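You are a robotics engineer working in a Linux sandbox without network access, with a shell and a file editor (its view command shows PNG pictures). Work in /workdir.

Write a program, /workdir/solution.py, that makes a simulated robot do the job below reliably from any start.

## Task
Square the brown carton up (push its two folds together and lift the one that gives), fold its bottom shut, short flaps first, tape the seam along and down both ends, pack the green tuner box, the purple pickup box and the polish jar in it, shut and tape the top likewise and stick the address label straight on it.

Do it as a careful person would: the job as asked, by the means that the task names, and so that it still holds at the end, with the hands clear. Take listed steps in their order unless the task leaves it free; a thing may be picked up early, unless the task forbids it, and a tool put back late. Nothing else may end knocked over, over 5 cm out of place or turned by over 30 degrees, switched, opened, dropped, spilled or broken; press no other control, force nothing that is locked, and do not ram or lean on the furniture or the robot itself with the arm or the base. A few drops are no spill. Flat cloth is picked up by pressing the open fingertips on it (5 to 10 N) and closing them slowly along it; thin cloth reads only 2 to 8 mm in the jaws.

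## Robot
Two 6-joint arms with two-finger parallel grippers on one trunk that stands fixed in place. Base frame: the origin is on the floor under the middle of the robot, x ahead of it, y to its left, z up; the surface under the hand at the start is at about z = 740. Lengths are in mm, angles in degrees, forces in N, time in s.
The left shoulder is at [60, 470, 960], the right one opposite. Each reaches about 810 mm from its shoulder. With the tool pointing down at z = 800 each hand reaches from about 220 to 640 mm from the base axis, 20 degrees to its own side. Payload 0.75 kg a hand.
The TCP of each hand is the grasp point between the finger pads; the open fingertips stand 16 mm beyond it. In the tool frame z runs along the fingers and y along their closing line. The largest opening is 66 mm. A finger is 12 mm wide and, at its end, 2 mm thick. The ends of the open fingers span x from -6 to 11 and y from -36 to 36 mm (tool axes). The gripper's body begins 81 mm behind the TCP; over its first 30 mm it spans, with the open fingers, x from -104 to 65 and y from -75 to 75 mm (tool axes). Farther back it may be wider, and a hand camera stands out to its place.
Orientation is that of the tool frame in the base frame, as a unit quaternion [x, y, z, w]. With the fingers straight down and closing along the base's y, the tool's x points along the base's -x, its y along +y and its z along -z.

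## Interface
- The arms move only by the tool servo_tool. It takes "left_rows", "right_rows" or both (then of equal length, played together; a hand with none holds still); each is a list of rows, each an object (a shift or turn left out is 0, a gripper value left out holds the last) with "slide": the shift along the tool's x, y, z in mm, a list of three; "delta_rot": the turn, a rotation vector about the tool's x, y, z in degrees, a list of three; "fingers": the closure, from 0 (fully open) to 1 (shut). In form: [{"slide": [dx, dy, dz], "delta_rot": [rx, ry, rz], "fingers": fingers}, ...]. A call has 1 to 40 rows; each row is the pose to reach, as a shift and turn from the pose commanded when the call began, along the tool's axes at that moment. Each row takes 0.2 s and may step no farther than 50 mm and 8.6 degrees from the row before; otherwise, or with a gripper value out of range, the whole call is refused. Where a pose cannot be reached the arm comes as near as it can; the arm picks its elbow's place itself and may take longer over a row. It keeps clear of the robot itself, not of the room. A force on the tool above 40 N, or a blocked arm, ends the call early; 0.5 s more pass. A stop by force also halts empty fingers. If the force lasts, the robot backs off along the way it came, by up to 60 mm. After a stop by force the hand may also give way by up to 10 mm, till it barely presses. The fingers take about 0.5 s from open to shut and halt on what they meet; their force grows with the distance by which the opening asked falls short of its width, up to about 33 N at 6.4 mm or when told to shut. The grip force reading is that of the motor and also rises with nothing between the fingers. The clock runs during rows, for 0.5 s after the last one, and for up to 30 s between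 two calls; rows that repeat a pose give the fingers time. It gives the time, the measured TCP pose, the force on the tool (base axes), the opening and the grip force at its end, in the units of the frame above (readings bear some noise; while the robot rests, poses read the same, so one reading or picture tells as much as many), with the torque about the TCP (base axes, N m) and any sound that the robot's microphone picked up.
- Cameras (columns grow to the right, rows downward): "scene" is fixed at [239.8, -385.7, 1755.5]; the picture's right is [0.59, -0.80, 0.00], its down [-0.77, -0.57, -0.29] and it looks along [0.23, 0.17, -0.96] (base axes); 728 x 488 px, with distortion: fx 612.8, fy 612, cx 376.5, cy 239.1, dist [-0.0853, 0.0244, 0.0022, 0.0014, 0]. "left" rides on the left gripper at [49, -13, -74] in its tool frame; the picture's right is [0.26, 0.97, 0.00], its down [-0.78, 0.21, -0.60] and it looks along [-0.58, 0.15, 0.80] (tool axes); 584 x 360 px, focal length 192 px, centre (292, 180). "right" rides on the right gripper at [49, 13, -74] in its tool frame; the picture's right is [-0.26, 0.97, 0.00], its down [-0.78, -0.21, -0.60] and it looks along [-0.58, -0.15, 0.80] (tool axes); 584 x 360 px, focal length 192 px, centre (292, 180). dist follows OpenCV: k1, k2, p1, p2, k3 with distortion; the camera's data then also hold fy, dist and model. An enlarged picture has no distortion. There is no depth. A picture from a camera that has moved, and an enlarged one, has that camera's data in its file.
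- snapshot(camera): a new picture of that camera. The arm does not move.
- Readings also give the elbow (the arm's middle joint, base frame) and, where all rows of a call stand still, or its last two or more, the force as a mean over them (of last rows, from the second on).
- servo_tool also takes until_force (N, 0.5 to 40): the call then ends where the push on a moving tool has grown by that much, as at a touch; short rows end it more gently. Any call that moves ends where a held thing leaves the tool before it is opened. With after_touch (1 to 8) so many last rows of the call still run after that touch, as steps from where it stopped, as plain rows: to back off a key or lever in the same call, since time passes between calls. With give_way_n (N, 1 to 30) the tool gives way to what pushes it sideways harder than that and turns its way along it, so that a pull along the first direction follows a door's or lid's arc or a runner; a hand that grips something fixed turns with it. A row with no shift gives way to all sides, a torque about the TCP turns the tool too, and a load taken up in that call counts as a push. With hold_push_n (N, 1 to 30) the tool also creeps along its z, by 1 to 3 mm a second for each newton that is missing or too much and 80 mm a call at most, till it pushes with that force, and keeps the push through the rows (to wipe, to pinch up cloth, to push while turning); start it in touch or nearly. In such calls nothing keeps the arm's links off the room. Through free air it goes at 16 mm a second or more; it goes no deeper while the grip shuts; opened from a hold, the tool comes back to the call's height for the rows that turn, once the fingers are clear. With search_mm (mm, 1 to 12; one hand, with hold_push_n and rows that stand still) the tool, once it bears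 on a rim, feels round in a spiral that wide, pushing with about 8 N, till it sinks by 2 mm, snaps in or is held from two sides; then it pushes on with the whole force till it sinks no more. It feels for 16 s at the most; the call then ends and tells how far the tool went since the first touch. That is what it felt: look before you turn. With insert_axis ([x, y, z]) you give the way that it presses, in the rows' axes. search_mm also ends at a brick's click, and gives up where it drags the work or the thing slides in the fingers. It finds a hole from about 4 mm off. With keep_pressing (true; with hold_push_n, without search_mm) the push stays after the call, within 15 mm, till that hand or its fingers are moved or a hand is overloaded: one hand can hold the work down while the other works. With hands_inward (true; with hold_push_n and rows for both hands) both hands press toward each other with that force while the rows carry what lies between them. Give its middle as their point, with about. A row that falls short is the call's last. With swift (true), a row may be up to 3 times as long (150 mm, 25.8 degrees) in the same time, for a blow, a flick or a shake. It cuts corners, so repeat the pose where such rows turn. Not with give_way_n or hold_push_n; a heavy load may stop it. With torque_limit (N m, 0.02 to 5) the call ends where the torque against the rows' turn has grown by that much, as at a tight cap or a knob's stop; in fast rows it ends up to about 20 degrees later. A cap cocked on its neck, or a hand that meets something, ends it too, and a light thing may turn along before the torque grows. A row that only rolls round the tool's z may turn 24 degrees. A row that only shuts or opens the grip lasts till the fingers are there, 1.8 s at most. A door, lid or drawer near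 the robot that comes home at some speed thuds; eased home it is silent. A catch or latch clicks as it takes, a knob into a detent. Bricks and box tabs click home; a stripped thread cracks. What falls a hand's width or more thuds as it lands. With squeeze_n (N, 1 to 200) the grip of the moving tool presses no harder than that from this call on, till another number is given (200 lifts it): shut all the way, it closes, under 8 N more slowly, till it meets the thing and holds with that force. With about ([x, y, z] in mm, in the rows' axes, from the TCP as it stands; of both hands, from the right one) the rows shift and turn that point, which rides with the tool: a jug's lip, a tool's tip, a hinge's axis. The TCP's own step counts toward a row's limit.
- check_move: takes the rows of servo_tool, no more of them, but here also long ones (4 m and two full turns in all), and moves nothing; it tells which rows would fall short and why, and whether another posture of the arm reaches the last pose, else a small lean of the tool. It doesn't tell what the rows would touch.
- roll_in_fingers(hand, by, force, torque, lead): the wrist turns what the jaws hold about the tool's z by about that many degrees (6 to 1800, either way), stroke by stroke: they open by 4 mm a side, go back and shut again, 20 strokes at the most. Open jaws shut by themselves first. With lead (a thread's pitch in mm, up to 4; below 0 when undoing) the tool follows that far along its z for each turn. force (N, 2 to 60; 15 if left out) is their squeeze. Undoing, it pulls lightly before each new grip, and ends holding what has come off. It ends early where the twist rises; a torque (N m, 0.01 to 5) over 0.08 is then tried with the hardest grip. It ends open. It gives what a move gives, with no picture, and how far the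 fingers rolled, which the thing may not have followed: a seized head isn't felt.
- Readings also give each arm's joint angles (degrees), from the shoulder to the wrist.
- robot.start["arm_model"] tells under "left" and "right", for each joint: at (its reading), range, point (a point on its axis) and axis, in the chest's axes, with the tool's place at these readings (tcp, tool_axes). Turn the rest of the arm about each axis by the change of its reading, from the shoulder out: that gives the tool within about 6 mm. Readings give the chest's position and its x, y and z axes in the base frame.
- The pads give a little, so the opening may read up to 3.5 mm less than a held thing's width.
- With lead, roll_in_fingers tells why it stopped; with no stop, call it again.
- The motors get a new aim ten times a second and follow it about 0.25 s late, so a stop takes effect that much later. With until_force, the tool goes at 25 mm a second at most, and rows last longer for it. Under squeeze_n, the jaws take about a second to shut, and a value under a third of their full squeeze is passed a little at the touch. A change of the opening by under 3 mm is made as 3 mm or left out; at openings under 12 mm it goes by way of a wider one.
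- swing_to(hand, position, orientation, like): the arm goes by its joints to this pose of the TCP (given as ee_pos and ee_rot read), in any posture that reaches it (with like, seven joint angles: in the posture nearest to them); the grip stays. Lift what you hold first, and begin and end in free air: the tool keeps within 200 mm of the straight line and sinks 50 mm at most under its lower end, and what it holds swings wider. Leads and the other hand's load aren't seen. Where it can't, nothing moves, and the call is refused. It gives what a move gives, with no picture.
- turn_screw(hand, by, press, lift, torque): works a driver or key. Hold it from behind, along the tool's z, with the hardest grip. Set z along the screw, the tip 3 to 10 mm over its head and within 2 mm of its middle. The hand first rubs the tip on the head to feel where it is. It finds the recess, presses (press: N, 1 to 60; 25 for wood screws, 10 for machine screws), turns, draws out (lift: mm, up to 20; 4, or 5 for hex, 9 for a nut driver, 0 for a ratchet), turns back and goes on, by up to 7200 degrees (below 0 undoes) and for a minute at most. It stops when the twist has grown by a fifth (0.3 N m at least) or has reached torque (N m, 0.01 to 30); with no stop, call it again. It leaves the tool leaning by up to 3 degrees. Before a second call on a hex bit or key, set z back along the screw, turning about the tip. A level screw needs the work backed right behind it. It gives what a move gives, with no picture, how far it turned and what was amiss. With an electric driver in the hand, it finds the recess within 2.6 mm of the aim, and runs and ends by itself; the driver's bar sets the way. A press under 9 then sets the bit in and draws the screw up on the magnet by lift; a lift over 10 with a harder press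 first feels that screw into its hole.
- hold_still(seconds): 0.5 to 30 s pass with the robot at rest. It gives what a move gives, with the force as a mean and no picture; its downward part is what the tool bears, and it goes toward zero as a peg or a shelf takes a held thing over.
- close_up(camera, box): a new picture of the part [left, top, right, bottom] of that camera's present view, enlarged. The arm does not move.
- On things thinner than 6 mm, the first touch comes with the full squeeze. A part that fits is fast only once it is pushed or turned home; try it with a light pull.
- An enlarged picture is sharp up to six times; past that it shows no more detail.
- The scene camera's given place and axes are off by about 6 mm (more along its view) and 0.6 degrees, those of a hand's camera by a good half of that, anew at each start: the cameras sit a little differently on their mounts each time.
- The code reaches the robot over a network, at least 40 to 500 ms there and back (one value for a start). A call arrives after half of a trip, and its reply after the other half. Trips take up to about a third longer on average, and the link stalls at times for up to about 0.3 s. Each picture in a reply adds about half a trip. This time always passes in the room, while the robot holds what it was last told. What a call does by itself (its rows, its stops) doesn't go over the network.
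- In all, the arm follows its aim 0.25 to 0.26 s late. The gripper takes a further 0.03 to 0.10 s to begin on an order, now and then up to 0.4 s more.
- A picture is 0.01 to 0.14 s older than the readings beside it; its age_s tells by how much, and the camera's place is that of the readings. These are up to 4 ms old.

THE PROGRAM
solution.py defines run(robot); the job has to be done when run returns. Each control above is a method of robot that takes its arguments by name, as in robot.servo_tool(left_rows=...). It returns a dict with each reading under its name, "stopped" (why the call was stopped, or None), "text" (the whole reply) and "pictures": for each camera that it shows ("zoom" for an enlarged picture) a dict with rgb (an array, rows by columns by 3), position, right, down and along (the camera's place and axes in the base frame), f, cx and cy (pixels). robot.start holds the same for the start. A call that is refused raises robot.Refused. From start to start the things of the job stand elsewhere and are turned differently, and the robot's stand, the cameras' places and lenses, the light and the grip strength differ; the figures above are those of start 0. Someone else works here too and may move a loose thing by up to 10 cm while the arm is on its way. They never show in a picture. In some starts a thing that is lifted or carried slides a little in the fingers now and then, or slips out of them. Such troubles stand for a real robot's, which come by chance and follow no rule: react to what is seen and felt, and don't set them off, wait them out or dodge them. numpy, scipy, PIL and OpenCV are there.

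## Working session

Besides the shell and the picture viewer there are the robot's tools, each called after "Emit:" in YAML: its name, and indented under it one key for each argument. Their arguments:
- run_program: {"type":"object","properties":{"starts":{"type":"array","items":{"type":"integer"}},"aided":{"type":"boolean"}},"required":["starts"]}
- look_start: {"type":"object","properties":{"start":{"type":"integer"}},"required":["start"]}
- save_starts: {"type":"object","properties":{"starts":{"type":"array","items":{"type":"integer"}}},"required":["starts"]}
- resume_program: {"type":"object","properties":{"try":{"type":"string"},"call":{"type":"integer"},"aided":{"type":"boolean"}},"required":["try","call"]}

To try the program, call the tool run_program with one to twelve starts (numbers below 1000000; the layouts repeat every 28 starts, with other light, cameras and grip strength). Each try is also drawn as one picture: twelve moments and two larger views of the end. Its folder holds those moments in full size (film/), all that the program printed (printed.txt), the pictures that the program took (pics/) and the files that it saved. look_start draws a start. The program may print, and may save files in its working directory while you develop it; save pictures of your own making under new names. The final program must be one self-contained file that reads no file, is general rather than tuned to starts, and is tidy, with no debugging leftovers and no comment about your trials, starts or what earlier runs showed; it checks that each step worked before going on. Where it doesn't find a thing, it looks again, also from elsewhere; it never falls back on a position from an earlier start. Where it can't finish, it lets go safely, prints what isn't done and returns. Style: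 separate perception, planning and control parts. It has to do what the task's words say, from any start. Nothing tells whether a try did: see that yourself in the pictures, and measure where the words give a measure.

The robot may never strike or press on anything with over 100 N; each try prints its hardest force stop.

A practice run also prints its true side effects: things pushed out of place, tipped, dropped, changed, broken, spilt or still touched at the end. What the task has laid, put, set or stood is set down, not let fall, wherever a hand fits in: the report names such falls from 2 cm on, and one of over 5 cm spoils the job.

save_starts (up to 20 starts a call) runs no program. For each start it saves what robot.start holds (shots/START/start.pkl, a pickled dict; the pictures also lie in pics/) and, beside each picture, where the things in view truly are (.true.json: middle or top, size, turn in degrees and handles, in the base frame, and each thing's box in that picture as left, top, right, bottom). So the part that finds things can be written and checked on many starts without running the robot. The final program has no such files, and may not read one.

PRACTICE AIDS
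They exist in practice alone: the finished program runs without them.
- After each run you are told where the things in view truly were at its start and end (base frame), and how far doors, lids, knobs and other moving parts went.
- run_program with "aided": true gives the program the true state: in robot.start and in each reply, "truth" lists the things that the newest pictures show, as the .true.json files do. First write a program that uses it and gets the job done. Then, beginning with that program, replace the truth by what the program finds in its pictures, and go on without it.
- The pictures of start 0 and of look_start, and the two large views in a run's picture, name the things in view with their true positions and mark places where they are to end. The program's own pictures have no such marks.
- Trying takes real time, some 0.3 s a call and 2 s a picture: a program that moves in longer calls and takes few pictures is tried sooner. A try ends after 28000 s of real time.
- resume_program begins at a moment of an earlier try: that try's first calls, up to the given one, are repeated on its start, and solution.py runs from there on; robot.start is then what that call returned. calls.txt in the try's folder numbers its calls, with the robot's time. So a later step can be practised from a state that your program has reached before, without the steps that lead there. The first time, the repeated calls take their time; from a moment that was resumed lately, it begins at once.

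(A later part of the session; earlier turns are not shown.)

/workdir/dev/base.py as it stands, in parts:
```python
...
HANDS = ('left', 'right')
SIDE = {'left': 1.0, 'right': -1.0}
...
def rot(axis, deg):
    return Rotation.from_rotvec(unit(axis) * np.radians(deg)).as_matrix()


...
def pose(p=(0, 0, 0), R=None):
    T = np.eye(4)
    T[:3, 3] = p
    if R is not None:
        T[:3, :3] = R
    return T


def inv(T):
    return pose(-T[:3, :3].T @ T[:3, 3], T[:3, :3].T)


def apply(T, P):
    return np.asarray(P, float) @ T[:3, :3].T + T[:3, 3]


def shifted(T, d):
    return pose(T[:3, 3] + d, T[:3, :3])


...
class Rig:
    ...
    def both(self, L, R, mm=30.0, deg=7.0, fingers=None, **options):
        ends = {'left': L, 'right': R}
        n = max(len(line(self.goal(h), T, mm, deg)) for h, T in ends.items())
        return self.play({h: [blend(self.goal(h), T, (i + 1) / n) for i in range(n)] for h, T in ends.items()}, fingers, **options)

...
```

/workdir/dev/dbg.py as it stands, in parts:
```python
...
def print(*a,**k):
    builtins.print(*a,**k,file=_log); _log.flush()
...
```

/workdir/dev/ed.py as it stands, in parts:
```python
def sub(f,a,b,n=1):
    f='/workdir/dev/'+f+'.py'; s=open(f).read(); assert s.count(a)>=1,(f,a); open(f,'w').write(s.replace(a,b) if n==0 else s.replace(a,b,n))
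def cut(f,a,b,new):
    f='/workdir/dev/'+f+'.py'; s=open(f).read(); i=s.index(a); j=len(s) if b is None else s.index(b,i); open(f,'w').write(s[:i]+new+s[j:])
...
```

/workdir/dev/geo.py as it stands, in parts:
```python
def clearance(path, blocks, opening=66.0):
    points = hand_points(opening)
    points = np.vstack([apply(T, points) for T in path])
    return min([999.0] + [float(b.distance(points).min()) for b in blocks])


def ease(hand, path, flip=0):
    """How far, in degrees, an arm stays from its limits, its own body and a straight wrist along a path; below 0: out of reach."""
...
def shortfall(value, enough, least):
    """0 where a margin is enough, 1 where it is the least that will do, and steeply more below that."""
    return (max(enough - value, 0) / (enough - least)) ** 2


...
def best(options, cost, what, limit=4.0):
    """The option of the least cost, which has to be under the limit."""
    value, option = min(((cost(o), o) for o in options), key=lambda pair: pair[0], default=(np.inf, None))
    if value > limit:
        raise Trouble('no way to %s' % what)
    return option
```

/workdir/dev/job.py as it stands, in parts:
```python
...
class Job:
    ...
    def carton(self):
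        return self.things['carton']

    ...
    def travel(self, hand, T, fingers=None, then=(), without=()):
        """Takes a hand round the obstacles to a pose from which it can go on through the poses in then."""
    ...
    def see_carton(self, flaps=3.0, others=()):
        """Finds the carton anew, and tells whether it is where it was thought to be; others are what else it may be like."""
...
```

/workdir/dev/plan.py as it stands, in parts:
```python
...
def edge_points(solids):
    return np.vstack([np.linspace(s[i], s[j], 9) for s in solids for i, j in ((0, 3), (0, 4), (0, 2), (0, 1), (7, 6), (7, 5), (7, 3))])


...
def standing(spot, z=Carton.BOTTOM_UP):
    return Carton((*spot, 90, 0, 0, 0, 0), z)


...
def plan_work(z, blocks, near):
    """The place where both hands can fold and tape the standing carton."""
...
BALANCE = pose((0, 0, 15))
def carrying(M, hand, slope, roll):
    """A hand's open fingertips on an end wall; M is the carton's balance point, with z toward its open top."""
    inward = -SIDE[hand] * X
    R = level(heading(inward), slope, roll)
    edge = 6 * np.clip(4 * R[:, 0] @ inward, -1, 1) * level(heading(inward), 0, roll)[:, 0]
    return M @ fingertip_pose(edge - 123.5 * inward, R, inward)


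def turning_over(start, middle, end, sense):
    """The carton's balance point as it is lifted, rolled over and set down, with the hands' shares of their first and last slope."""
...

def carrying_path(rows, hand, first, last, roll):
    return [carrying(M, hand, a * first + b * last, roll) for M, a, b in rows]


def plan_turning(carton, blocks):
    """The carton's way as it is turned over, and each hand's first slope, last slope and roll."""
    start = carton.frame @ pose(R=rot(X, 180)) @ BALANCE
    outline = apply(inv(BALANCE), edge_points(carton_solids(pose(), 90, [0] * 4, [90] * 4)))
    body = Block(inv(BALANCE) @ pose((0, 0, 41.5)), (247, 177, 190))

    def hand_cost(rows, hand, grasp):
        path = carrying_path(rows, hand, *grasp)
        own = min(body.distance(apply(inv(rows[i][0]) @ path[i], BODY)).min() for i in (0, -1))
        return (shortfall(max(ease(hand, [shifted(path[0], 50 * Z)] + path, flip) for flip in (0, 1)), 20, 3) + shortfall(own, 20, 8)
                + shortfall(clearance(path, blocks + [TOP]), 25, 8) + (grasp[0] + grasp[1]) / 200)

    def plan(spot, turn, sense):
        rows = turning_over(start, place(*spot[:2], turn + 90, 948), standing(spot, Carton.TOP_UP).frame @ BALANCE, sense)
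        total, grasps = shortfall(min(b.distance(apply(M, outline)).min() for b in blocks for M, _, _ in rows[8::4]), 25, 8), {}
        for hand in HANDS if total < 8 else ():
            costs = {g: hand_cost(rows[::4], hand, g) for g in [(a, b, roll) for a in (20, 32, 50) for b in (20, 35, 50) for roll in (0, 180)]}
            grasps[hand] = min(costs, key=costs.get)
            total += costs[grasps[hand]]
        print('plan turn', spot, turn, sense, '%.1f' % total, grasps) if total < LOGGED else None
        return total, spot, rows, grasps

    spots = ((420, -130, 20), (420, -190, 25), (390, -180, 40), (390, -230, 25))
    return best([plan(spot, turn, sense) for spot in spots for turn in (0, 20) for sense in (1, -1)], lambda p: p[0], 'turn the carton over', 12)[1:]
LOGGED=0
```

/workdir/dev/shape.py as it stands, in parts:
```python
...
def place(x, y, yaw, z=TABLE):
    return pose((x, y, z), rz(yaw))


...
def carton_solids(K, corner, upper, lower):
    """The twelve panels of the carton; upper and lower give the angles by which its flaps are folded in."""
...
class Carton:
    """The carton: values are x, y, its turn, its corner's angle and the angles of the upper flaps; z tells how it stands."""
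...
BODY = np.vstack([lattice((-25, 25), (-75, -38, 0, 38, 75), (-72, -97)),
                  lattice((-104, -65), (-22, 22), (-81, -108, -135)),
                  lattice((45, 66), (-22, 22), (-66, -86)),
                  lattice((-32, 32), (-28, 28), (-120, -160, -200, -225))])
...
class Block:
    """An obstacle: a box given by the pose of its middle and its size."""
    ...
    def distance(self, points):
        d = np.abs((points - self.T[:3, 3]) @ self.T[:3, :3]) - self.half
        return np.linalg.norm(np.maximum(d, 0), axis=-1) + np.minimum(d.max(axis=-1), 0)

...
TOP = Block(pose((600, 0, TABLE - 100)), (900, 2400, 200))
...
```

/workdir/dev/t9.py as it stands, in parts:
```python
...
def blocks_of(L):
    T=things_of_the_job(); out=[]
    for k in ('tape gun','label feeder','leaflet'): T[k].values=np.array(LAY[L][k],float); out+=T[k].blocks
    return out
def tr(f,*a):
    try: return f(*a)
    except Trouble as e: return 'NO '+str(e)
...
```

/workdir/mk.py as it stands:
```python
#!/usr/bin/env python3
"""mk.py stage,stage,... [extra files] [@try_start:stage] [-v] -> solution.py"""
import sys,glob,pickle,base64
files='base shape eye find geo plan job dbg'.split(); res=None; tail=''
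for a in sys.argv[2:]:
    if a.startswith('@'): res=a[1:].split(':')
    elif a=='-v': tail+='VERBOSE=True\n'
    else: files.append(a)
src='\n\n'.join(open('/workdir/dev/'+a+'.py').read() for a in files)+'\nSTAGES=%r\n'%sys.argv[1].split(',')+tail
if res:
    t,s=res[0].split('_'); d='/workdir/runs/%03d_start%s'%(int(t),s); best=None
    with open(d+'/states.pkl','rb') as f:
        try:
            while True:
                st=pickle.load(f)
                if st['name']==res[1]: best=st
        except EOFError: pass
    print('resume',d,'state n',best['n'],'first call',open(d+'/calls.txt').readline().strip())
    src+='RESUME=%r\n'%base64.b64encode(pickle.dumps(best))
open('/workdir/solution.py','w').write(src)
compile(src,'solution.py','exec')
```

```bash
cd /workdir; sed -n 260,500p dev/job.py; cat dev/dbg.py dev/dry_more.py
```

```text
    def stand_up(self):
        """Takes the squared carton by a short flap and stands it up, its bottom on top."""
        rig = self.rig
        for _ in range(TRIES):
            hand, (spot, grasp) = 'right', plan_tipping(self.carton.base, self.blocks('carton'))
            W = place(*spot)
            print('plan',spot,grasp)
            path = tipping_path(self.carton.base, W, grasp)
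            self.travel(hand, shifted(path[0], 90 * Z), 0.3, path)
            if not self.see_carton():
                continue
            F, corner = self.carton.base, self.carton.values[3]
            lean = -(grasp[1] + 88.5) / np.tan(np.radians(corner)) * F[:3, 1]
            rig.move(hand, *(shifted(tipping_pose(F, W, 0, grasp, back), lean) for back in (42, 0)), mm=12)
            rig.grip(hand, 1)
            if self.holds(hand, CARD):
                rig.move(hand, tipping_pose(F, W, 0, grasp), mm=6)
                rig.play({hand: [tipping_pose(F, W, a, grasp) for a in np.arange(2.5, 91, 2.5)]}); show('up',hand)
                self.things['carton'] = Carton((*spot[:2], spot[2] + 6, 82, 0, 0, 0, 0), Carton.BOTTOM_UP)
            rig.grip(hand, 0.3)
            rig.move(hand, *(path[:1] if self.carton.z == Carton.LYING else path[-2:]), mm=12)
            self.watch(hand)
            self.see_carton(others=[lying(blend(F, W, k), 80) for k in (0, 1)])
            if self.carton.z == Carton.BOTTOM_UP:
                return
        raise Trouble('the carton could not be stood up')

    def pinch_short(self, side, spot=None):
        """The right hand takes a short flap, in such a way that it can fold it there or at the given spot; gives the grasp."""
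        rig = self.rig
        self.watch('left')
        for _ in range(TRIES):
            blocks, there = self.blocks('carton'), standing(spot, self.carton.z) if spot else self.carton
            H, angle = self.carton.hinge(side), self.carton.values[4 + SIDES.index(side)]
            grasp = best(SHORT_GRASPS, lambda g: short_fold_cost(there, side, g, blocks) + strain('right', [flap_pose(H, g, 0, 0, height=135)]),
                         'fold a short flap', 8)
            self.travel('right', flap_pose(H, grasp, angle, angle, height=135), 0.3, [flap_pose(there.hinge(side), grasp, a, a) for a in (0, 48)])
            if not self.see_carton():
                continue
            H, angle = self.carton.hinge(side), self.carton.values[4 + SIDES.index(side)]
            rig.move('right', *(flap_pose(H, grasp, angle, angle, height=h) for h in (105, 62)), mm=12)
            rig.grip('right', 1)
            if self.holds('right', CARD):
                rig.move('right', flap_pose(H, grasp, 0, 0))
                return grasp
            rig.grip('right', 0.3)
            rig.move('right', flap_pose(H, grasp, angle, angle, height=135))
        raise Trouble('the %s flap could not be taken' % side)

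    def slide_standing(self, spot, grasp):
        """Slides the carton by its right flap; the last turn drags an unfolded carton's corners square."""
        there = standing(spot, self.carton.z)
        H, twist = there.hinge('right'), 14 * (self.carton.values[3] < 88)
        self.rig.move('right', *(flap_pose(H @ pose(R=rz(a)), grasp, 0, 0) for a in (-twist, 0)), mm=6, deg=2)
        self.things['carton'] = there

    def move_to_work(self):
        for _ in range(TRIES):
            spot = plan_work(self.carton.z, self.blocks('carton'), self.carton.values[:2])
            shift, turn = gap(self.carton.base, place(*spot))
            if shift < 10 and turn < 4:
                return
            grasp = self.pinch_short('right', spot)
            self.slide_standing(spot, grasp)
            self.rig.grip('right', 0.3)
            self.rig.move('right', flap_pose(self.carton.hinge('right'), grasp, 0, 0, height=135))
            if self.see_carton():
                return

    def fold_short(self, side, spot=None):
        """Pinches a short flap, bends it in, and pushes it on so far that it stays bent."""
        rig, grasp = self.rig, self.pinch_short(side, spot)
        if spot:
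            self.slide_standing(spot, grasp); truth('slid')
        H = self.carton.hinge(side)
        rig.play({'right': [flap_pose(H, grasp, a, a) for a in np.linspace(6, 48, 8)]}, loose=True)
        rig.play({'right': [flap_pose(H, grasp, *row) for row in fold_stages(48, SHORT_FOLD)]}, {'right': [1, 0.77, 0.66, 0.545]}, loose=True)
        show('short','right'); truth()
        rig.move('right', *(shifted(flap_pose(H, grasp, 90, 0, 30, 58), z * Z) for z in (0, 115)), mm=20)
        self.carton.values[4 + SIDES.index(side)] = 50

    def fold_long(self):
        """Shuts the long flaps over the short ones; the left hand stays on the seam."""
        rig, blocks = self.rig, self.blocks('carton')
        for _ in range(TRIES):
            grasp = best(BACK_GRASPS, lambda g: back_flap_cost(self.carton, g, blocks), 'fold the back flap', 12)
            pin = plan_pin(self.carton, blocks)
            for hand, path, fingers in (('right', pin_path(self.carton, pin), 1), ('left', back_flap_path(self.carton, grasp), 0.3)):
                self.travel(hand, shifted(path[0], 25 * Z), fingers, path)
            if self.see_carton():
                break
        carton = self.carton
        U, H, path, way = carton.seam, carton.hinge('back'), back_flap_path(carton, grasp), plan_front_push(carton, grasp, blocks)
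        print('plan',grasp,pin,way)
        rig.move('right', *pin_path(carton, pin), mm=12)
        rig.move('left', *path[:2], mm=15)
        rig.grip('left', 0.73)
        rig.move('left', path[2], mm=8, push=-3 * Z)
        rig.grip('left', 1); show('low'); truth()
        rig.play({'left': [flap_pose(H, grasp, a, a, height=-12) for a in np.linspace(0, HALF_SHUT, 9)[1:]]}, loose=True); show('42','left'); truth()
        rig.move('right', *pin_path(carton, pin)[1::-1], mm=20)
        carton.values[4:] = 85, 0, 85, HALF_SHUT
        self.travel('right', shifted(front_push(carton, way, -22), 45 * Z), then=[front_push(carton, way, a) for a in (-22, 90)])
        rig.move('right', front_push(carton, way, -22), mm=15)
        angles = np.arange(-16, 91, 5.3)
        forces = [np.interp(a, (0, 30, 80, 90), (0, 3, 5, 9)) * carton.hinge('front')[:3, :3] @ rot(X, -a) @ Y for a in angles]
        rig.play({'right': [front_push(carton, way, a) for a in angles]}, push={'right': forces}); show('front','right'); truth()
        rig.grip('left', 0.8, loose=True)
        rig.move('left', flap_pose(H, grasp, HALF_SHUT, HALF_SHUT, 12, 62), mm=10, push=0 * Z, loose=True); truth('slid up')
        rows = fold_stages(HALF_SHUT, 78)[1:] + [(80, 0, 48, 56), (82, 0, 66, 54), (84, 0, 66, 54)]
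        rig.play({'left': [flap_pose(H, grasp, *row) for row in rows]}, {'left': [1 - row[2] / 66 for row in rows]}, loose=True); show('back','left'); truth()
        rig.move('left', reaching(U, (15, 0, SURFACE + 5), HOLDING), mm=10)
        rig.move('left', reaching(U, (15, 0, SURFACE - 2), HOLDING), mm=2, push=-13 * Z); show('hold','left')
        rig.move('right', shifted(rig.goal('right'), 70 * Z), push=0 * Z, mm=20)
        carton.values[4:] = 90

    def close_flaps(self):
        spot = plan_work(self.carton.z, self.blocks('carton'), self.carton.values[:2])
        shift, turn = gap(self.carton.base, place(*spot))
        self.fold_short('right', spot if shift > 15 or turn > 5 or self.carton.values[3] < 85 else None)
        self.fold_short('left')
        self.fold_long()

    def take_gun(self):
        rig, gun = self.rig, self.things['tape gun']
        grasp = pose(29 * Z) @ GUN_GRASP
        for _ in range(TRIES):
            before = gun.frame
            self.travel('right', above(before @ grasp, 130), 0.2, [before @ grasp])
            if not locate([self.sight.view('right')], gun, gun.values[:2], 30):
                self.look_for('right', gun, gun.values[:2], 160)
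            if gap(before, gun.frame)[0] > 20 or gap(before, gun.frame)[1] > 10:
                continue
            T = gun.frame @ grasp
            rig.move('right', above(T, 50), mm=20)
            rig.move('right', T, mm=12)
            rig.grip('right', 1)
            arm = rig.arm['right']
            arm.load, arm.point = [(3, apply(inv(GUN_GRASP), (-15, -8, 0)), 3 * Z)], apply(inv(GUN_GRASP), ROLLER)
            self.held['right'] = apply(inv(GUN_GRASP), GUN)
            rig.move('right', shifted(T, 110 * Z), mm=15); show('gun','right'); print('   gun err',err(gun))
            if self.holds('right', 22):
                return
            self.put('right', T)
        raise Trouble('the tape gun could not be taken up')

    def return_gun(self):
        T = self.things['tape gun'].frame @ pose(29 * Z) @ GUN_GRASP
        self.travel('right', shifted(T, 90 * Z), then=[T], without=['tape gun'])
        self.put('right', T, 0.2)
        self.rig.move('right', above(T))

    def roll(self, U, rows, step=6.0):
        """Takes the roller from the first of some rows through the others."""
        rows = np.array(rows, float)
        counts = np.ceil(np.max(np.abs(np.diff(rows, axis=0)) / (step, step, 4, 3, 3), axis=1)).astype(int)
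        rows = np.vstack([np.linspace(a, b, n + 1)[1:] for a, b, n in zip(rows, rows[1:], counts)])
        reply = self.rig.play({'right': gun_path(U, rows)}, push={'right': [U[:3, :3] @ vec(r[3], 0, r[4]) for r in rows]}, loose=True)
        show_gun(U)
        return reply

    def tape(self):
        """Tapes the seam, which the left hand holds shut, from the right end wall to the left one."""
        rig = self.rig
        self.watch('right')
        self.see_carton()
        U, slope = self.carton.seam, best(SLOPES, lambda s: tape_cost(self.carton, s), 'reach the seam', 12)
        point, way = plan_steadying(self.carton, slope, self.blocks('carton'))
        print('plan',slope,point,way)
        self.take_gun()
        path = gun_path(U, TAPE_UP + TAPE_ALONG)
        self.travel('right', gun_pose(U, -175, -45, -25), then=path, without=['tape gun'])
        rig.move('right', path[0])
        rig.trim('right')
        self.roll(U, TAPE_UP[:4]); self.roll(U, TAPE_UP[3:])
        rig.move('left', shifted(rig.goal('left'), 20 * Z + 25 * U[:3, 0]), push=0 * Z, mm=15)
        rig.move('left', reaching(U, np.add(point, (20, -10, 25)), way), reaching(U, np.add(point, (0, 0, 6)), way), fingers=1)
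        rig.move('left', reaching(U, np.add(point, (0, 0, -2)), way), mm=2, push=-12 * Z); show('steady','left')
        self.roll(U, TAPE_UP[-1:] + TAPE_ALONG, 9); truth()
        draw, cut = tape_off(slope)
        self.roll(U, TAPE_ALONG[-1:] + draw, 5); zoom(apply(U,(130,0,0)),130)
        for rows in zip(draw[-1:] + cut, cut):
            if 'snap' in self.roll(U, rows)['text']:
                break
        truth()
        rig.move('right', shifted(rig.goal('right'), 25 * U[:3, 0] + 15 * Z), push=0 * Z, mm=10)
        rig.move('right', shifted(rig.goal('right'), 110 * Z + 50 * U[:3, 1]), mm=20)
        rig.arm['right'].bias[:] = 0
        rig.move('left', shifted(rig.goal('left'), 50 * Z), push=0 * Z); zoom(apply(U,(130,0,0)),130)
        self.return_gun()

    def wipe_tail(self):
        """The right hand holds the carton down while the left one smooths the tape's tail on to the end wall."""
        rig, blocks = self.rig, self.blocks('carton')
        for _ in range(TRIES):
            U, down = self.carton.seam, best(WIPES, lambda d: wipe_cost(self.carton, d, blocks), 'reach the tail', 12)
            way = best([(azimuth, 80, roll) for azimuth in (-20, 0, 20) for roll in (0, 180)],
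                       lambda w: strain('right', [reaching(U, (-45, 0, z), w) for z in (90, 0)]), 'hold the carton')
            self.travel('right', reaching(U, (-45, 0, 90), way), 0)
            self.travel('left', shifted(wipe_path(U, down)[0], 40 * Z), 0.7, wipe_path(U, down))
            if self.see_carton(1.0):
                break
        U = self.carton.seam
        path = wipe_path(U, down); rig.robot.snapshot(camera='left')
        rig.move('right', reaching(U, (-45, 0, SURFACE + 6), way), mm=15)
        rig.move('right', reaching(U, (-45, 0, SURFACE - 2), way), mm=2, push=-13 * Z)
        rig.move('left', *path[:2], mm=12)
        rig.move('left', path[2], mm=5, push=-3 * U[:3, 0])
        rig.move('left', *path[3:5], mm=6); show('wiped'); truth()
        rig.move('left', path[5], shifted(path[5], 30 * U[:3, 0] + 40 * Z), push=0 * Z, mm=15); rig.robot.snapshot(camera='left')
        rig.move('right', reaching(U, (-45, 0, 90), way), push=0 * Z, mm=20)

    def turn_over(self):
        """Takes the carton between both hands, rolls it over and sets it down on its bottom."""
        rig = self.rig
        for _ in range(TRIES):
            spot, rows, grasps = plan_turning(self.carton, self.blocks('carton'))
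            print('plan',spot,grasps)
            for hand in HANDS:
                path = carrying_path(rows[::4], hand, *grasps[hand])
                self.travel(hand, shifted(path[0], 70 * Z + 45 * SIDE[hand] * rows[0][0][:3, 0]), 0, path)
            if self.see_carton(1.0):
                break
        start = self.carton.frame @ pose(R=rot(X, 180)) @ BALANCE
        rows = [(blend(start, rows[0][0], min(1, i / 20)) @ inv(rows[0][0]) @ M, a, b) for i, (M, a, b) in enumerate(rows)]
        paths = {h: carrying_path(rows, h, *grasps[h]) for h in HANDS}
        inward = {h: [-SIDE[h] * M[:3, 0] for M, _, _ in rows] for h in HANDS}
        rig.both(*(shifted(paths[h][0], -16 * inward[h][0]) for h in HANDS), mm=15)
        rig.both(*(paths[h][0] for h in HANDS), mm=4)
        rig.play({h: paths[h][:1] * 4 for h in HANDS}, push={h: 11 * inward[h][0] for h in HANDS}); show('held'); truth()
        for a, b in ((1, 25), (25, 57), (57, 81)):
            rig.play({h: paths[h][a:b] for h in HANDS}, push={h: 11 * np.array(inward[h][a:b]) for h in HANDS}, loose=True); show('turning'); truth()
        rig.both(*(shifted(paths[h][-1], -3 * Z) for h in HANDS), loose=True)
        rig.both(*(shifted(paths[h][-1], -12 * inward[h][-1]) for h in HANDS), mm=3, push=dict.fromkeys(HANDS, 0 * Z), loose=True)
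        rig.both(*(shifted(paths[h][-1], -45 * inward[h][-1] + 50 * Z) for h in HANDS), mm=15)
        self.things['carton'] = standing(spot, Carton.TOP_UP)
        self.watch(*HANDS)
        self.see_carton()
import pickle, time, sys, builtins, base64, traceback
np.set_printoptions(precision=1, suppress=True, linewidth=200)
_log=open('log.txt','w')
def print(*a,**k):
    builtins.print(*a,**k,file=_log); _log.flush()
def I(v): return ','.join('%d'%round(x) for x in v)
RESUME=None; STAGES=[]; TRUTH={}; JOB=None; VERBOSE=False
_notes=open('notes.txt','w')
_states=open('states.pkl','wb')
class Proxy:
    def __init__(s,robot): s._r=robot; s.start=robot.start; s.n=0
    def __getattr__(s,k):
        f=getattr(s._r,k)
        def g(*a,**kw):
            r=f(*a,**kw); s.n+=1
            t=r.get('truth',[]); t=t if isinstance(t,list) else t.get('things',[])
            for x in t: TRUTH[x['name'].replace('brown carton ','').replace(' flap','')]=dict(x,n=s.n)
            if r.get('stopped'): print('   !%d %s'%(s.n,r['stopped'][:110]))
            for l in r['text'].split('\n'):
                if l.startswith('heard'): (l.replace('rip','').strip(', ')!='heard:') and print('   ',s.n,l[:60])
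                elif k in('servo_tool','swing_to') and l.strip() and not l.startswith(('left','right','t:','chest','stop')): _notes.write('%d %s\n'%(s.n,l)); _notes.flush()
            return r
        return g
def truth(tag='',fresh=True,cam='scene'):
    n0=JOB.rig.robot.n-6
    if fresh: JOB.rig.robot.snapshot(camera=cam)
    T={k:t for k,t in TRUTH.items() if t['n']>n0}; g=lambda n: '%d'%T[n]['now'] if n in T else '-'; o=[]
    if 'brown carton' in T: t=T['brown carton']; o.append('C %s y%s t%s'%(I(t['centre']),t.get('yaw'),t.get('tilt')))
    o.append('wall '+(g('right wall') if 'right wall' in T else g('left wall')))
    for e in ('bottom','top'):
        v=[g('%s %s'%(k,e)) for k in ('left','right','front','back')]
        if any(x not in '-0' for x in v): o.append(e[0].upper()+'lrfb '+','.join(v))
    print('     ~',tag,'; '.join(o))
def show(tag='',*hands):
    rig=JOB.rig; r=rig.reply; s='[%s] #%d t=%.0f'%(tag,rig.robot.n,r['t'])
    for h in hands or HANDS:
        A=rig.arm[h]
        s+=' | %s %s lag %s F %s w %.0f'%(h[0].upper(),I(apply(A.at,(0,0,16))),I(A.lag),I(A.force),A.width)+(' q '+I(A.q) if margin(A.q)<15 or A.q[2]<45 else '')
    print(s)
def zoom(P,half,cam='scene'):
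    v=JOB.sight.view(cam); u=v.project(np.asarray(P,float)); T=v.pose(); h=max(30,half*v.f[0]/max(30,(P-T[:3,3])@T[:3,2])); H,W=v.rgb.shape[:2]; h=min(h,H/2); w=h*W/H
    x,y=np.clip(u[0],w,W-w),np.clip(u[1],h,H-h); JOB.rig.robot.close_up(camera=cam,box=[int(x-w),int(y-h),int(x+w),int(y+h)])
TRUE={'tape gun':'red tape gun','flat carton':'brown carton'}
def err(t):
    x=TRUTH.get(TRUE.get(t.name,t.name))
    if x is None or t.values is None: return '?'
    p=np.array(x['centre'][:2],float); y=x['yaw']+(90 if t.name in('flat carton','label feeder') else 0)
    if t.name=='tape gun': p=p+(rz(y)@vec(36,8,0))[:2]
    return I([*(t.values[:2]-p),0 if 'jar' in t.name else wrapped(t.values[2]-y,180)])
_locate=locate
def locate(views,thing,middle,reach):
    ok=_locate(views,thing,middle,reach)
    if not ok or VERBOSE: print('   locate #%d'%JOB.rig.robot.n,thing.name,ok,err(thing))
    return ok
def dump(name):
    j=JOB; d={k:v for k,v in j.__dict__.items() if k not in('rig','sight','things')}
    import io
    st=dict(name=name,n=j.rig.robot.n,arms={h:a.__dict__ for h,a in j.rig.arm.items()},optics=j.sight.optics.__dict__,things={k:(t.values,t.z) for k,t in j.things.items()},job=freeze(d),truth=TRUTH)
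    pickle.dump(st,_states); _states.flush()
def freeze(x):
    if isinstance(x,dict): return {k:freeze(v) for k,v in x.items()}
    if isinstance(x,list): return [freeze(v) for v in x]
    if type(x).__name__ in('Block','Carton'): return ('obj',type(x).__name__,x.__dict__)
    return x
def thaw(x):
    if isinstance(x,dict): return {k:thaw(v) for k,v in x.items()}
    if isinstance(x,list): return [thaw(v) for v in x]
    if isinstance(x,tuple) and len(x)==3 and isinstance(x[0],str) and x[0]=='obj':
        o=object.__new__(globals()[x[1]]); o.__dict__.update(x[2]); return o
    return x
def restore(robot,st):
    global JOB
    JOB=j=Job(Proxy(robot))
    if st:
        for h in HANDS: j.rig.arm[h].__dict__.update(st['arms'][h])
        j.sight.optics.__dict__.update(st['optics']); j.__dict__.update(thaw(st['job'])); TRUTH.update(st['truth']); j.rig.robot.n=st['n']
        for k,(v,z) in st['things'].items(): j.things[k].values,j.things[k].z=v,z
    return j
def run(robot):
    j=restore(robot,pickle.loads(base64.b64decode(RESUME)) if RESUME else None)
    for name in STAGES:
        t=time.process_time()
        try: (globals()[name](j) if name.startswith('x_') else getattr(j,name)())
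        except Exception as e:
            print('FAILED',name,'#%d'%j.rig.robot.n,repr(e),' < '.join('%s:%d'%(f.name,f.lineno) for f in traceback.extract_tb(e.__traceback__)[::-1][:5])); truth('end'); show('end')
            builtins.print('FAILED',name,repr(e))
            if type(robot).__name__=='Mock': raise
            return
        if name=='survey': print('  err',' '.join('%s %s'%(k[:5],err(t)) for k,t in j.things.items() if 'carton' not in k),'carton',true_carton(),'|',j.rig.arm['left'].offset,j.rig.arm['right'].offset)
        truth('%s done #%d t=%.0f cpu %.0f:'%(name,j.rig.robot.n+1,j.rig.reply['t'],time.process_time()-t)); dump(name)
_moves=open('moves.pkl','wb'); _drive=Rig.drive
def _d(self,joints,*a,**k):
    r=_drive(self,joints,*a,**k)
    for h in joints:
        A=self.arm[h]
        if not r['stopped']: pickle.dump(dict(h=h,want=A.want,drag=A.drag,q=A.q,read=A.read,cmd=A.order(A.want,A.drag,A.push),push=A.push,F=A.force,w=A.width,n=self.robot.n,step=joints[h][-1]-joints[h][-2] if len(joints[h])>1 else 0*A.want),_moves); _moves.flush()
    return r
Rig.drive=_d

def true_carton():
    t=TRUTH.get('brown carton'); c=JOB.carton
    if t is None or t['n']<JOB.rig.robot.n-4: return '?'
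    p=np.array(t['centre'],float); yaw=t['yaw']+90
    w=TRUTH.get('right wall') or TRUTH.get('left wall'); a=w['now']
    if c.z!=Carton.LYING: p=p+rz(yaw)@vec(88.5*np.sin(np.radians(a)),-85*np.cos(np.radians(a)),0)*(1 if c.z==Carton.BOTTOM_UP else -1)
    return I([*(c.values[:2]-p[:2]),wrapped(c.values[2]-yaw,180),c.values[3]-a])
_fit_carton=fit_carton; LAST=[]
def fit_carton(*a,**k):
    r=_fit_carton(*a,**k); LAST.append('%.2f'%r[1]); return r
_see=Job.see_carton
def see(self,*a,**k):
    LAST.clear()
    try: return _see(self,*a,**k)
    finally: print('   see #%d'%self.rig.robot.n,*LAST,I(self.carton.values),'err',true_carton())
Job.see_carton=see

TRIES=3
def show_gun(U):
    rig=JOB.rig; A=rig.arm['right']; g=inv(U)@A.at@inv(GUN_GRASP)
    print('  gun #%d %s phi %.0f lag %s F %s w %.0f'%(rig.robot.n,I(apply(g,ROLLER)),np.degrees(np.arctan2(-g[0,0],-g[2,0])),I(A.lag@U[:3,:3]),I(A.force@U[:3,:3]),A.width))
g['fit_carton']=lambda v,c,*a:(g['Carton'](c.values,c.z),1)
def _touch(self,hand,way,distance,*a):
    self.move(hand,g['shifted'](self.goal(hand),g['unit'](way)*(distance*0.4))); return True
g['Rig'].touch=_touch
```

```bash
cd /workdir; cat dev/find.py; cat dev/t9.py; cat dev/ed.py; cat lg.sh; cat dev/mont.py
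```

```text
def fingertip_parts(_):
    """The ends of the open fingers, in the tool frame."""
    return {'dark': [np.vstack([lattice((-1 - 0.16 * d, 10.4 + 0.223 * d), [k * (33 + w) for w in (0, 0.6 + 0.38 * d)], (15.1 - d,))
                                for d in (0, 36)]) for k in (-1, 1)]}


class Thing:
    """A thing on a level surface: its solids by colour, patches that give it away from above, and how it may be turned.

    A patch is (colour, height, size, middle); values are x, y and the turn of the thing's frame.
    """

    def __init__(self, name, solids, patches, turns, boxes):
        self.name, self.solids, self.patches, self.turns, self.boxes = name, solids, patches, turns, boxes
        self.values, self.z = None, TABLE

    @property
    def frame(self):
        return place(*self.values, self.z)

    @property
    def blocks(self):
        return [standing_block(self.frame @ pose((*middle, 0)), size) for size, middle in self.boxes]

    def parts(self, values):
        return {colour: [apply(place(*values, self.z), s) for s in solids] for colour, solids in self.solids.items()}


def packed_thing(name):
    size = ITEMS[name]
    return Thing(name, {name: item_solids(name, pose())}, [(name, size[2] / 2, np.add(size[:2], 6), (0, 0))],
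                 (0,) if name == 'polish jar' else range(0, 180, 10), [(size, (0, 0))])


def things_of_the_job():
    flat = carton_solids(lying_frame(0, 0, 0, 2.0), 2.0, (0,) * 4, (0,) * 4)
    things = [Thing('flat carton', {'brown': [s - TABLE * Z for s in flat]}, [('brown', 8, (274, 412), (0, -85))],
                    range(-40, 41, 5), [((274, 414, 14), (0, -85))]),
              Thing('tape gun', {'red': [HANDLE + 29 * Z], 'brown': [ROLL + 29 * Z]},
                    [('red', 35, (129, 26), (-125, -24)), ('brown', 35, (96, 96), (0, 0))], range(-70, 71, 7),
                    [((108, 108, 58), (0, 0)), ((140, 26, 48), (-124, -23)), ((70, 60, 58), (85, -46))]),
              Thing('label feeder', {'white': [cuboid(LABEL, (-60, 0, FEEDER[2]))]},
                    [('white', FEEDER[2], LABEL[:2], (-60, 0)), ('dark', 50, (110, 120), (10, 0))], range(-60, 61, 8),
                    [(FEEDER, (0, 0)), ((46, 76, 77), (-60, 0))]),
              Thing('leaflet', {}, [('white', 0, (30, 380), (15, 0))], range(-18, 19, 3), [((250, 430, 280), (115, 0))])]
    return {t.name: t for t in things + [packed_thing(name) for name in ITEMS]}


def search(views, thing, middle, reach, cell=4.0):
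    """Where, within reach of the middle, the views best show the thing's patches; and how well, up to 1."""
    half = int(np.ceil(max(np.hypot(*(np.abs(m) + np.divide(s, 2))) for _, _, s, m in thing.patches) / cell)) + 5
    xs, ys = (c + cell * np.arange(-half - int(r / cell), half + int(r / cell) + 1) for c, r in zip(middle, np.broadcast_to(reach, 2)))
    grid = np.dstack(np.meshgrid(xs, ys, indexing='ij'))
    maps = []
    for colour, height, _, _ in thing.patches:
        points = np.dstack([grid, np.full(grid.shape[:2], thing.z + height)])
        total, weight = np.zeros((2, *grid.shape[:2]), np.float32)
        for view in views:
            px = view.project(points)
            seen = sample(view.hidden, px, 1) == 0
            total += seen * (2 * sample(view.score(colour), px) - 1)
            weight += seen
        maps.append(total / (weight + 0.05))
    local, found = cell * np.dstack(np.meshgrid(*[np.arange(-half, half + 1)] * 2, indexing='ij')), []
    for turn in thing.turns:
        match = 0
        for evidence, (_, _, size, centre) in zip(maps, thing.patches):
            out = (np.abs(local @ rz(turn)[:2, :2] - centre) - np.divide(size, 2)).max(2)
            inside, ring = out < 0, (out > 2) & (out < 18)
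            match = match + cv2.matchTemplate(evidence, (inside / inside.sum() - ring / ring.sum()).astype(np.float32), cv2.TM_CCORR)
        i, j = np.unravel_index(np.argmax(match), match.shape)
        found.append((float(match[i, j]) / 2 / len(maps), xs[i + half], ys[j + half], turn))
    quality, *values = max(found)
    return np.array(values, float), quality


def locate(views, thing, middle, reach):
    """Finds a thing near the middle and notes its place; tells whether it did."""
    values, quality = search(views, thing, middle, reach)
    if quality < 0.22:
        return False
    model = Model(thing.parts, values, (20, 20, 20 if len(thing.turns) > 1 else 0.01), views)
    fit([model], (12, 8, 5, 4, 3, 3))
    if model.agreement < 0.4 or model.seen < 15:
        return False
    thing.values = model.values
    return True


def brown_area(views, carton):
    """How much of a carton's outline, in mm², the views show to be brown, less what they show not to be."""
    total = 0.0
    for view in views:
        scale = np.linalg.norm(view.pose()[:3, 3] - carton.frame[:3, 3]) / view.f[0]
        total += scale ** 2 * (2 * view.score('brown') - 1)[(view.cover(carton.solids) > 0) & (view.hidden == 0)].sum()
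    return total


def search_carton(views, guess, reach, turn):
    """The guess, shifted and turned so that it lies on brown in all the views."""
    shifts = lattice(*[np.arange(-reach, reach + 1, 12.0)] * 2, (0,))
    found = []
    for angle in np.arange(-turn, turn + 1, 7.0):
        carton = Carton(guess.values + np.eye(8)[2] * angle, guess.z)
        points = np.vstack([[0.8 * p + 0.2 * s.mean(0) for p in s[[0, 3, 5, 6]]] for s in carton.solids])
        match = 0
        for view in views:
            px = view.project(points + shifts[:, None])
            match = match + np.where(sample(view.hidden, px, 1) > 0, 0.7, sample(view.score('brown'), px)).mean(1)
        for i in np.argsort(-match)[:3]:
            found.append(Carton(carton.values + np.append(shifts[i], np.zeros(5)), guess.z))
    return max(found, key=lambda c: brown_area(views, c))


def fit_carton(views, guess, flaps=3.0):
    """The carton that best matches the views, near a guess whose flaps' angles are known that well; and how well it does."""
    lying = guess.z == Carton.LYING
    model = Model(guess.parts, guess.values, [25, 25, 10, 15 if lying else 4 if guess.z == Carton.BOTTOM_UP else 1, *np.broadcast_to(flaps, 4)], views)
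    fit([model], (20, 14, 9, 6, 4, 3, 3))
    return Carton(model.values, guess.z), model.agreement if model.seen > 40 else 0.0


class Sight:
    """Takes pictures, and learns from the first ones how far the cameras and the joints' readings are off."""

    def __init__(self, rig):
        self.rig, self.optics = rig, Optics()

    def view(self, camera):
        rig, solids = self.rig, []
        picture = rig.robot.snapshot(camera=camera)['pictures'][camera]
        view = View(camera, picture, rig.arm[camera].read if camera in HANDS else None, self.optics)
        for hand, arm in rig.arm.items():
            solids += [column(hand).corners]
            if hand == camera:
                solids += [apply(arm.at, np.vstack([finger_points(arm.width, k), lattice((-26, 28), [k * (arm.width / 2 + w) for w in (0, 40)], (-36, -64))]))
                           for k in (-1, 1)]
            else:
                solids += [b.corners for b in arm_blocks(hand, arm.q)]
        view.hide_robot(solids)
        if camera in HANDS:
            view.hidden[300:] = 1
        return view

    def calibrate(self, things, views, open_views, reaches):
        """Fits the things' places, the cameras' errors and the joints' offsets together."""
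        fingers = Model(fingertip_parts, (), (), [v.from_tool() for v in open_views])
        fit([fingers], (12, 12, 8, 8, 6, 4), self.optics)
        models = [Model(t.parts, t.values, (200, 200, 40), views) for t in things]
        fit([fingers] + models, reaches, self.optics)
        for thing, model in zip(things, models):
            thing.values = model.values
        for hand, arm in self.rig.arm.items():
            arm.want = arm.want - arm.offset + self.optics.error[hand][:6]
            arm.offset = self.optics.error[hand][:6].copy()
        return models[0].agreement
import os,sys; os.chdir('/workdir/tmp')
exec(open('/workdir/solution.py').read())
from builtins import print
np.set_printoptions(precision=0,suppress=True)
LAY=pickle.load(open('layouts.pkl','rb'))
def blocks_of(L):
    T=things_of_the_job(); out=[]
    for k in ('tape gun','label feeder','leaflet'): T[k].values=np.array(LAY[L][k],float); out+=T[k].blocks
    return out
def tr(f,*a):
    try: return f(*a)
    except Trouble as e: return 'NO '+str(e)
exec(sys.argv[1])
def sub(f,a,b,n=1):
    f='/workdir/dev/'+f+'.py'; s=open(f).read(); assert s.count(a)>=1,(f,a); open(f,'w').write(s.replace(a,b) if n==0 else s.replace(a,b,n))
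def cut(f,a,b,new):
    f='/workdir/dev/'+f+'.py'; s=open(f).read(); i=s.index(a); j=len(s) if b is None else s.index(b,i); open(f,'w').write(s[:i]+new+s[j:])
def add(f,new):
    open('/workdir/dev/'+f+'.py','a').write(new)
#!/bin/bash
# lg.sh [run number] [width]: logs of the last run
n=${1:-$(ls /workdir/runs | tail -1 | cut -c1-3)}
for d in /workdir/runs/${n}_*; do echo "== $(basename $d)"; cut -c1-${2:-200} $d/log.txt; grep -v -E '^$|^FAILED' $d/printed.txt | tail -3 | cut -c1-200; done
import sys,glob,cv2,numpy as np,os
# usage: mont.py rundir [cols] [width] [filter...]
d=sys.argv[1]; d=d if os.path.isdir(d) else sorted(glob.glob('/workdir/runs/%03d_*'%int(d)))[0] if d!='last' else sorted(glob.glob('/workdir/runs/*'))[-1]
cols=int(sys.argv[2]); w=int(sys.argv[3]); sel=sys.argv[4:]
fs=[f for f in sorted(glob.glob(d+'/pics/*.png')) if not os.path.basename(f).startswith('000')]
if sel:
    out=[]
    for s in sel:
        if ':' in s: out+=fs[slice(*[int(a) if a else None for a in s.split(':')])]
        else: out+=[f for f in fs if s in os.path.basename(f)]
    fs=out
h=int(w*0.66); ims=[]
for f in fs:
    im=cv2.imread(f); k=min(w/im.shape[1],h/im.shape[0]); im=cv2.resize(im,None,fx=k,fy=k,interpolation=cv2.INTER_AREA)
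    im=(255*(im/255.)**0.75).astype(np.uint8)
    c=np.zeros((h,w,3),np.uint8); c[:im.shape[0],:im.shape[1]]=im[:h,:w]
    cv2.putText(c,os.path.basename(f)[:-4],(5,18),0,0.55,(0,255,255),1); ims.append(c)
while len(ims)%cols: ims.append(np.zeros_like(ims[0]))
cv2.imwrite('/workdir/tmp/m.jpg',np.vstack([np.hstack(ims[i:i+cols]) for i in range(0,len(ims),cols)]),[1,88]); print(d,len(fs))
```

```bash
cd /workdir; python3 - <<'E'
exec(open('/workdir/dev/ed.py').read())
cut('plan','def carrying_path','def plan_turning','''def carrying_path(rows, hand, first, last, roll):
    """The pose that a hand comes from, its poses on the carton, and the pose that it leaves to."""
    path = [carrying(M, hand, a * first + b * last, roll) for M, a, b in rows]
    ends = [shifted(path[i], 45 * Z + 20 * SIDE[hand] * rows[i][0][:3, 0]) for i in (0, -1)]
    return ends[:1] + path + ends[1:]


''')
cut('plan','    def hand_cost(rows, hand, grasp):','LOGGED=0','''    def hand_cost(rows, hand, grasp):
        path = carrying_path(rows, hand, *grasp)
        own = min(body.distance(apply(inv(rows[i][0]) @ path[k], BODY)).min() for i, k in ((0, 1), (-1, -2)))
        return (shortfall(max(ease(hand, path, flip) for flip in (0, 1)), 20, 3) + shortfall(own, 20, 8)
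                + shortfall(clearance(path, blocks + [TOP]), 25, 8) + (grasp[0] + grasp[1]) / 200)

    def plan(spot, turn, sense):
        rows = turning_over(start, place(*spot[:2], turn + 90, 948), standing(spot, Carton.TOP_UP).frame @ BALANCE, sense)
        total, grasps = shortfall(min(b.distance(apply(M, outline)).min() for b in blocks for M, _, _ in rows[8::4]), 25, 8), {}
        for hand in HANDS if total < 8 else ():
            offered = sorted([(a, b, roll) for a in (20, 32, 50) for b in (20, 35, 50) for roll in (0, 180)], key=lambda g: hand_cost(rows[::8], hand, g))
            cost, grasps[hand] = min((hand_cost(rows, hand, g), g) for g in offered[:4])
            total += cost
        print('plan turn', spot, turn, sense, '%.1f' % total, grasps) if total < LOGGED else None
        return total, spot, rows, grasps

    spots = ((420, -130, 20), (420, -190, 25), (390, -180, 40), (390, -230, 25))
    return best([plan(spot, turn, sense) for spot in spots for turn in (0, 20) for sense in (1, -1)], lambda p: p[0], 'turn the carton over', 12)[1:]
''')
cut('job','            for hand in HANDS:\n                path = carrying_path(rows[::4]','            if self.see_carton(1.0):\n                break\n        start','''            for hand in HANDS:
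                path = carrying_path(rows, hand, *grasps[hand])
                self.travel(hand, path[0], 0, path[1:])
''')
sub('job',"paths = {h: carrying_path(rows, h, *grasps[h]) for h in HANDS}","paths = {h: carrying_path(rows, h, *grasps[h])[1:-1] for h in HANDS}")
sub('job',"rig.both(*(shifted(paths[h][-1], -45 * inward[h][-1] + 50 * Z) for h in HANDS), mm=15)","rig.both(*(shifted(paths[h][-1], -20 * inward[h][-1] + 45 * Z) for h in HANDS), mm=15)")
E
./mk.py survey,clear_table,square_up,stand_up,close_flaps,tape,wipe_tail,turn_over,move_to_work; cat > tmp/a.py <<'E'
LOGGED=30
for L in (4,18,19,9,12,20):
    B=blocks_of(L); spot=plan_work(Carton.BOTTOM_UP,B,(390,-170)); t=time.time()
    LOGGED=30 if L in (19,) else 0
    r=tr(plan_turning,standing(spot),B); print(L,spot,r if isinstance(r,str) else (r[0],r[2]),'%.0f'%(time.time()-t))
E
python3 dev/t9.py "$(cat tmp/a.py)"
```

```text
plan work (440, -160, 44) 0.4
4 (440, -160, 44) ((420, -130, 20), {'left': (20, 35, 180), 'right': (50, 20, 0)}) 6
plan work (380, -180, 51) 3.1
18 (380, -180, 51) ((420, -190, 25), {'left': (50, 50, 180), 'right': (50, 20, 0)}) 5
plan work (420, -160, 44) 1.1
plan turn (420, -130, 20) 0 1 24.8 {'left': (20, 50, 180), 'right': (50, 20, 0)}
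plan turn (420, -130, 20) 0 -1 24.0 {'left': (50, 50, 180), 'right': (50, 20, 180)}
plan turn (420, -130, 20) 20 1 24.9 {'left': (20, 50, 180), 'right': (50, 20, 0)}
plan turn (420, -190, 25) 0 1 19.2 {'left': (20, 50, 180), 'right': (50, 20, 0)}
plan turn (420, -190, 25) 0 -1 17.9 {'left': (50, 50, 180), 'right': (50, 35, 180)}
plan turn (420, -190, 25) 20 1 22.4 {'left': (20, 35, 180), 'right': (50, 20, 0)}
19 (420, -160, 44) NO no way to turn the carton over 6
plan work (440, -160, 44) 0.4
9 (440, -160, 44) ((420, -190, 25), {'left': (50, 35, 180), 'right': (50, 35, 180)}) 6
plan work (440, -160, 44) 0.4
12 (440, -160, 44) ((420, -190, 25), {'left': (20, 35, 180), 'right': (50, 20, 0)}) 5
plan work (440, -160, 44) 0.4
20 (440, -160, 44) ((390, -230, 25), {'left': (50, 20, 0), 'right': (50, 20, 180)}) 5
```

```bash
cd /workdir; cat > tmp/a.py <<'E'
L=19
B=blocks_of(L); carton=standing((420,-160,44))
start = carton.frame @ pose(R=rot(X, 180)) @ BALANCE
outline = apply(inv(BALANCE), edge_points(carton_solids(pose(), 90, [0] * 4, [90] * 4)))
body = Block(inv(BALANCE) @ pose((0, 0, 41.5)), (247, 177, 190))
def parts(rows,hand,grasp):
    path = carrying_path(rows, hand, *grasp)
    own = min(body.distance(apply(inv(rows[i][0]) @ path[k], BODY)).min() for i, k in ((0, 1), (-1, -2)))
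    return max(ease(hand, path, flip) for flip in (0, 1)), own, clearance(path, B + [TOP])
def hc(p): return shortfall(p[0],20,3)+shortfall(p[1],20,8)+shortfall(p[2],25,8)
for spot in [(420,-130,20),(420,-190,25),(390,-180,40),(390,-230,25),(390,-200,35),(380,-220,35),(400,-220,35),(420,-220,25),(360,-200,30),(360,-180,20)]:
  for turn in (0,20):
    for sense in (1,-1):
        rows = turning_over(start, place(*spot[:2], turn + 90, 948), standing(spot, Carton.TOP_UP).frame @ BALANCE, sense)
        room=min(b.distance(apply(M, outline)).min() for b in B for M, _, _ in rows[8::4])
        o=[]
        for h in HANDS:
            g=min([(a, b, roll) for a in (20, 32, 50) for b in (20, 35, 50) for roll in (0, 180)],key=lambda g:hc(parts(rows[::4],h,g)))
            o+=[g,np.array(parts(rows,h,g))]
        if turn==0 or room>8: print(spot,turn,sense,'%.0f'%room,*o)
E
python3 dev/t9.py "$(cat tmp/a.py)"
```

```text
(420, -130, 20) 0 1 -11 (50, 50, 0) [-73.  13.   2.] (50, 20, 0) [ 18.  35. -44.]
(420, -130, 20) 0 -1 -11 (50, 50, 0) [-73.  13.   2.] (50, 35, 180) [ 20.  36. -39.]
(420, -190, 25) 0 1 13 (50, 50, 0) [-20.  13.  20.] (50, 35, 0) [ 18.  32. -44.]
(420, -190, 25) 0 -1 13 (50, 50, 0) [-20.  13.  20.] (50, 35, 180) [ 20.  36. -39.]
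(420, -190, 25) 20 -1 18 (20, 50, 0) [-99.  13.  29.] (50, 35, 180) [ 17.  36. -39.]
(390, -180, 40) 0 1 14 (50, 50, 0) [-99.  13.  20.] (50, 35, 0) [ 18.  32. -44.]
(390, -180, 40) 0 -1 14 (50, 35, 0) [-99.  32.  20.] (50, 35, 180) [ 17.  36. -39.]
(390, -180, 40) 20 1 19 (20, 20, 0) [-99.  58.  40.] (50, 35, 0) [ 18.  32. -44.]
(390, -180, 40) 20 -1 19 (20, 20, 0) [-99.  58.  40.] (50, 35, 180) [ 17.  36. -39.]
(390, -230, 25) 0 1 22 (50, 50, 0) [-90.  13.  20.] (50, 20, 0) [ 18.  35. -44.]
(390, -230, 25) 0 -1 22 (50, 20, 0) [-90.  35.  20.] (50, 35, 180) [ 20.  36. -39.]
(390, -230, 25) 20 1 15 (20, 20, 0) [-99.  58.  34.] (50, 20, 0) [ 15.  35. -44.]
(390, -230, 25) 20 -1 28 (20, 20, 0) [-99.  58.  34.] (50, 20, 180) [ 15.  43. -39.]
(390, -200, 35) 0 1 17 (50, 50, 0) [-99.  13.  20.] (50, 35, 0) [ 18.  32. -44.]
(390, -200, 35) 0 -1 17 (50, 20, 0) [-99.  35.  20.] (50, 35, 180) [ 20.  36. -39.]
(390, -200, 35) 20 1 20 (20, 20, 0) [-99.  58.  40.] (50, 35, 0) [ 17.  32. -44.]
(390, -200, 35) 20 -1 24 (20, 20, 0) [-99.  58.  40.] (50, 35, 180) [ 17.  36. -39.]
(380, -220, 35) 0 1 21 (50, 50, 0) [-93.  13.  20.] (50, 35, 0) [ 18.  32. -44.]
(380, -220, 35) 0 -1 21 (50, 50, 0) [-93.  13.  20.] (50, 35, 180) [ 20.  36. -39.]
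(380, -220, 35) 20 1 27 (20, 20, 0) [-99.  58.  40.] (50, 35, 0) [ 16.  32. -44.]
(380, -220, 35) 20 -1 28 (20, 20, 0) [-99.  58.  40.] (50, 35, 180) [ 16.  36. -39.]
(400, -220, 35) 0 1 19 (50, 50, 0) [-99.  13.  20.] (50, 35, 0) [ 18.  32. -44.]
(400, -220, 35) 0 -1 19 (50, 20, 0) [-99.  35.  20.] (50, 35, 180) [ 19.  36. -39.]
(400, -220, 35) 20 -1 25 (20, 20, 0) [-99.  58.  40.] (50, 35, 180) [ 15.  36. -39.]
(420, -220, 25) 0 1 9 (50, 50, 0) [-4. 13. 20.] (50, 35, 0) [ 18.  32. -44.]
(420, -220, 25) 0 -1 18 (50, 35, 0) [-4. 32. 20.] (50, 35, 180) [ 20.  36. -39.]
(420, -220, 25) 20 -1 21 (20, 35, 0) [-99.  32.  27.] (50, 20, 180) [ 14.  43. -39.]
(360, -200, 30) 0 1 21 (50, 50, 0) [-96.  13.  22.] (50, 20, 0) [ 18.  35. -44.]
(360, -200, 30) 0 -1 21 (50, 35, 0) [-96.  32.  21.] (50, 35, 180) [ 20.  36. -39.]
(360, -200, 30) 20 1 27 (20, 20, 0) [-99.  58.  40.] (50, 20, 0) [ 18.  35. -44.]
(360, -200, 30) 20 -1 27 (20, 20, 0) [-99.  58.  40.] (50, 20, 180) [ 18.  43. -39.]
(360, -180, 20) 0 1 17 (20, 35, 180) [ 9. 36. 20.] (50, 20, 0) [ 18.  35. -44.]
(360, -180, 20) 0 -1 17 (50, 20, 0) [-99.  35.  22.] (50, 20, 180) [ 20.  43. -39.]
(360, -180, 20) 20 1 23 (20, 35, 180) [ 1. 36. 34.] (50, 20, 0) [ 18.  35. -44.]
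(360, -180, 20) 20 -1 23 (20, 20, 0) [-99.  58.  28.] (50, 20, 180) [ 20.  43. -39.]
```

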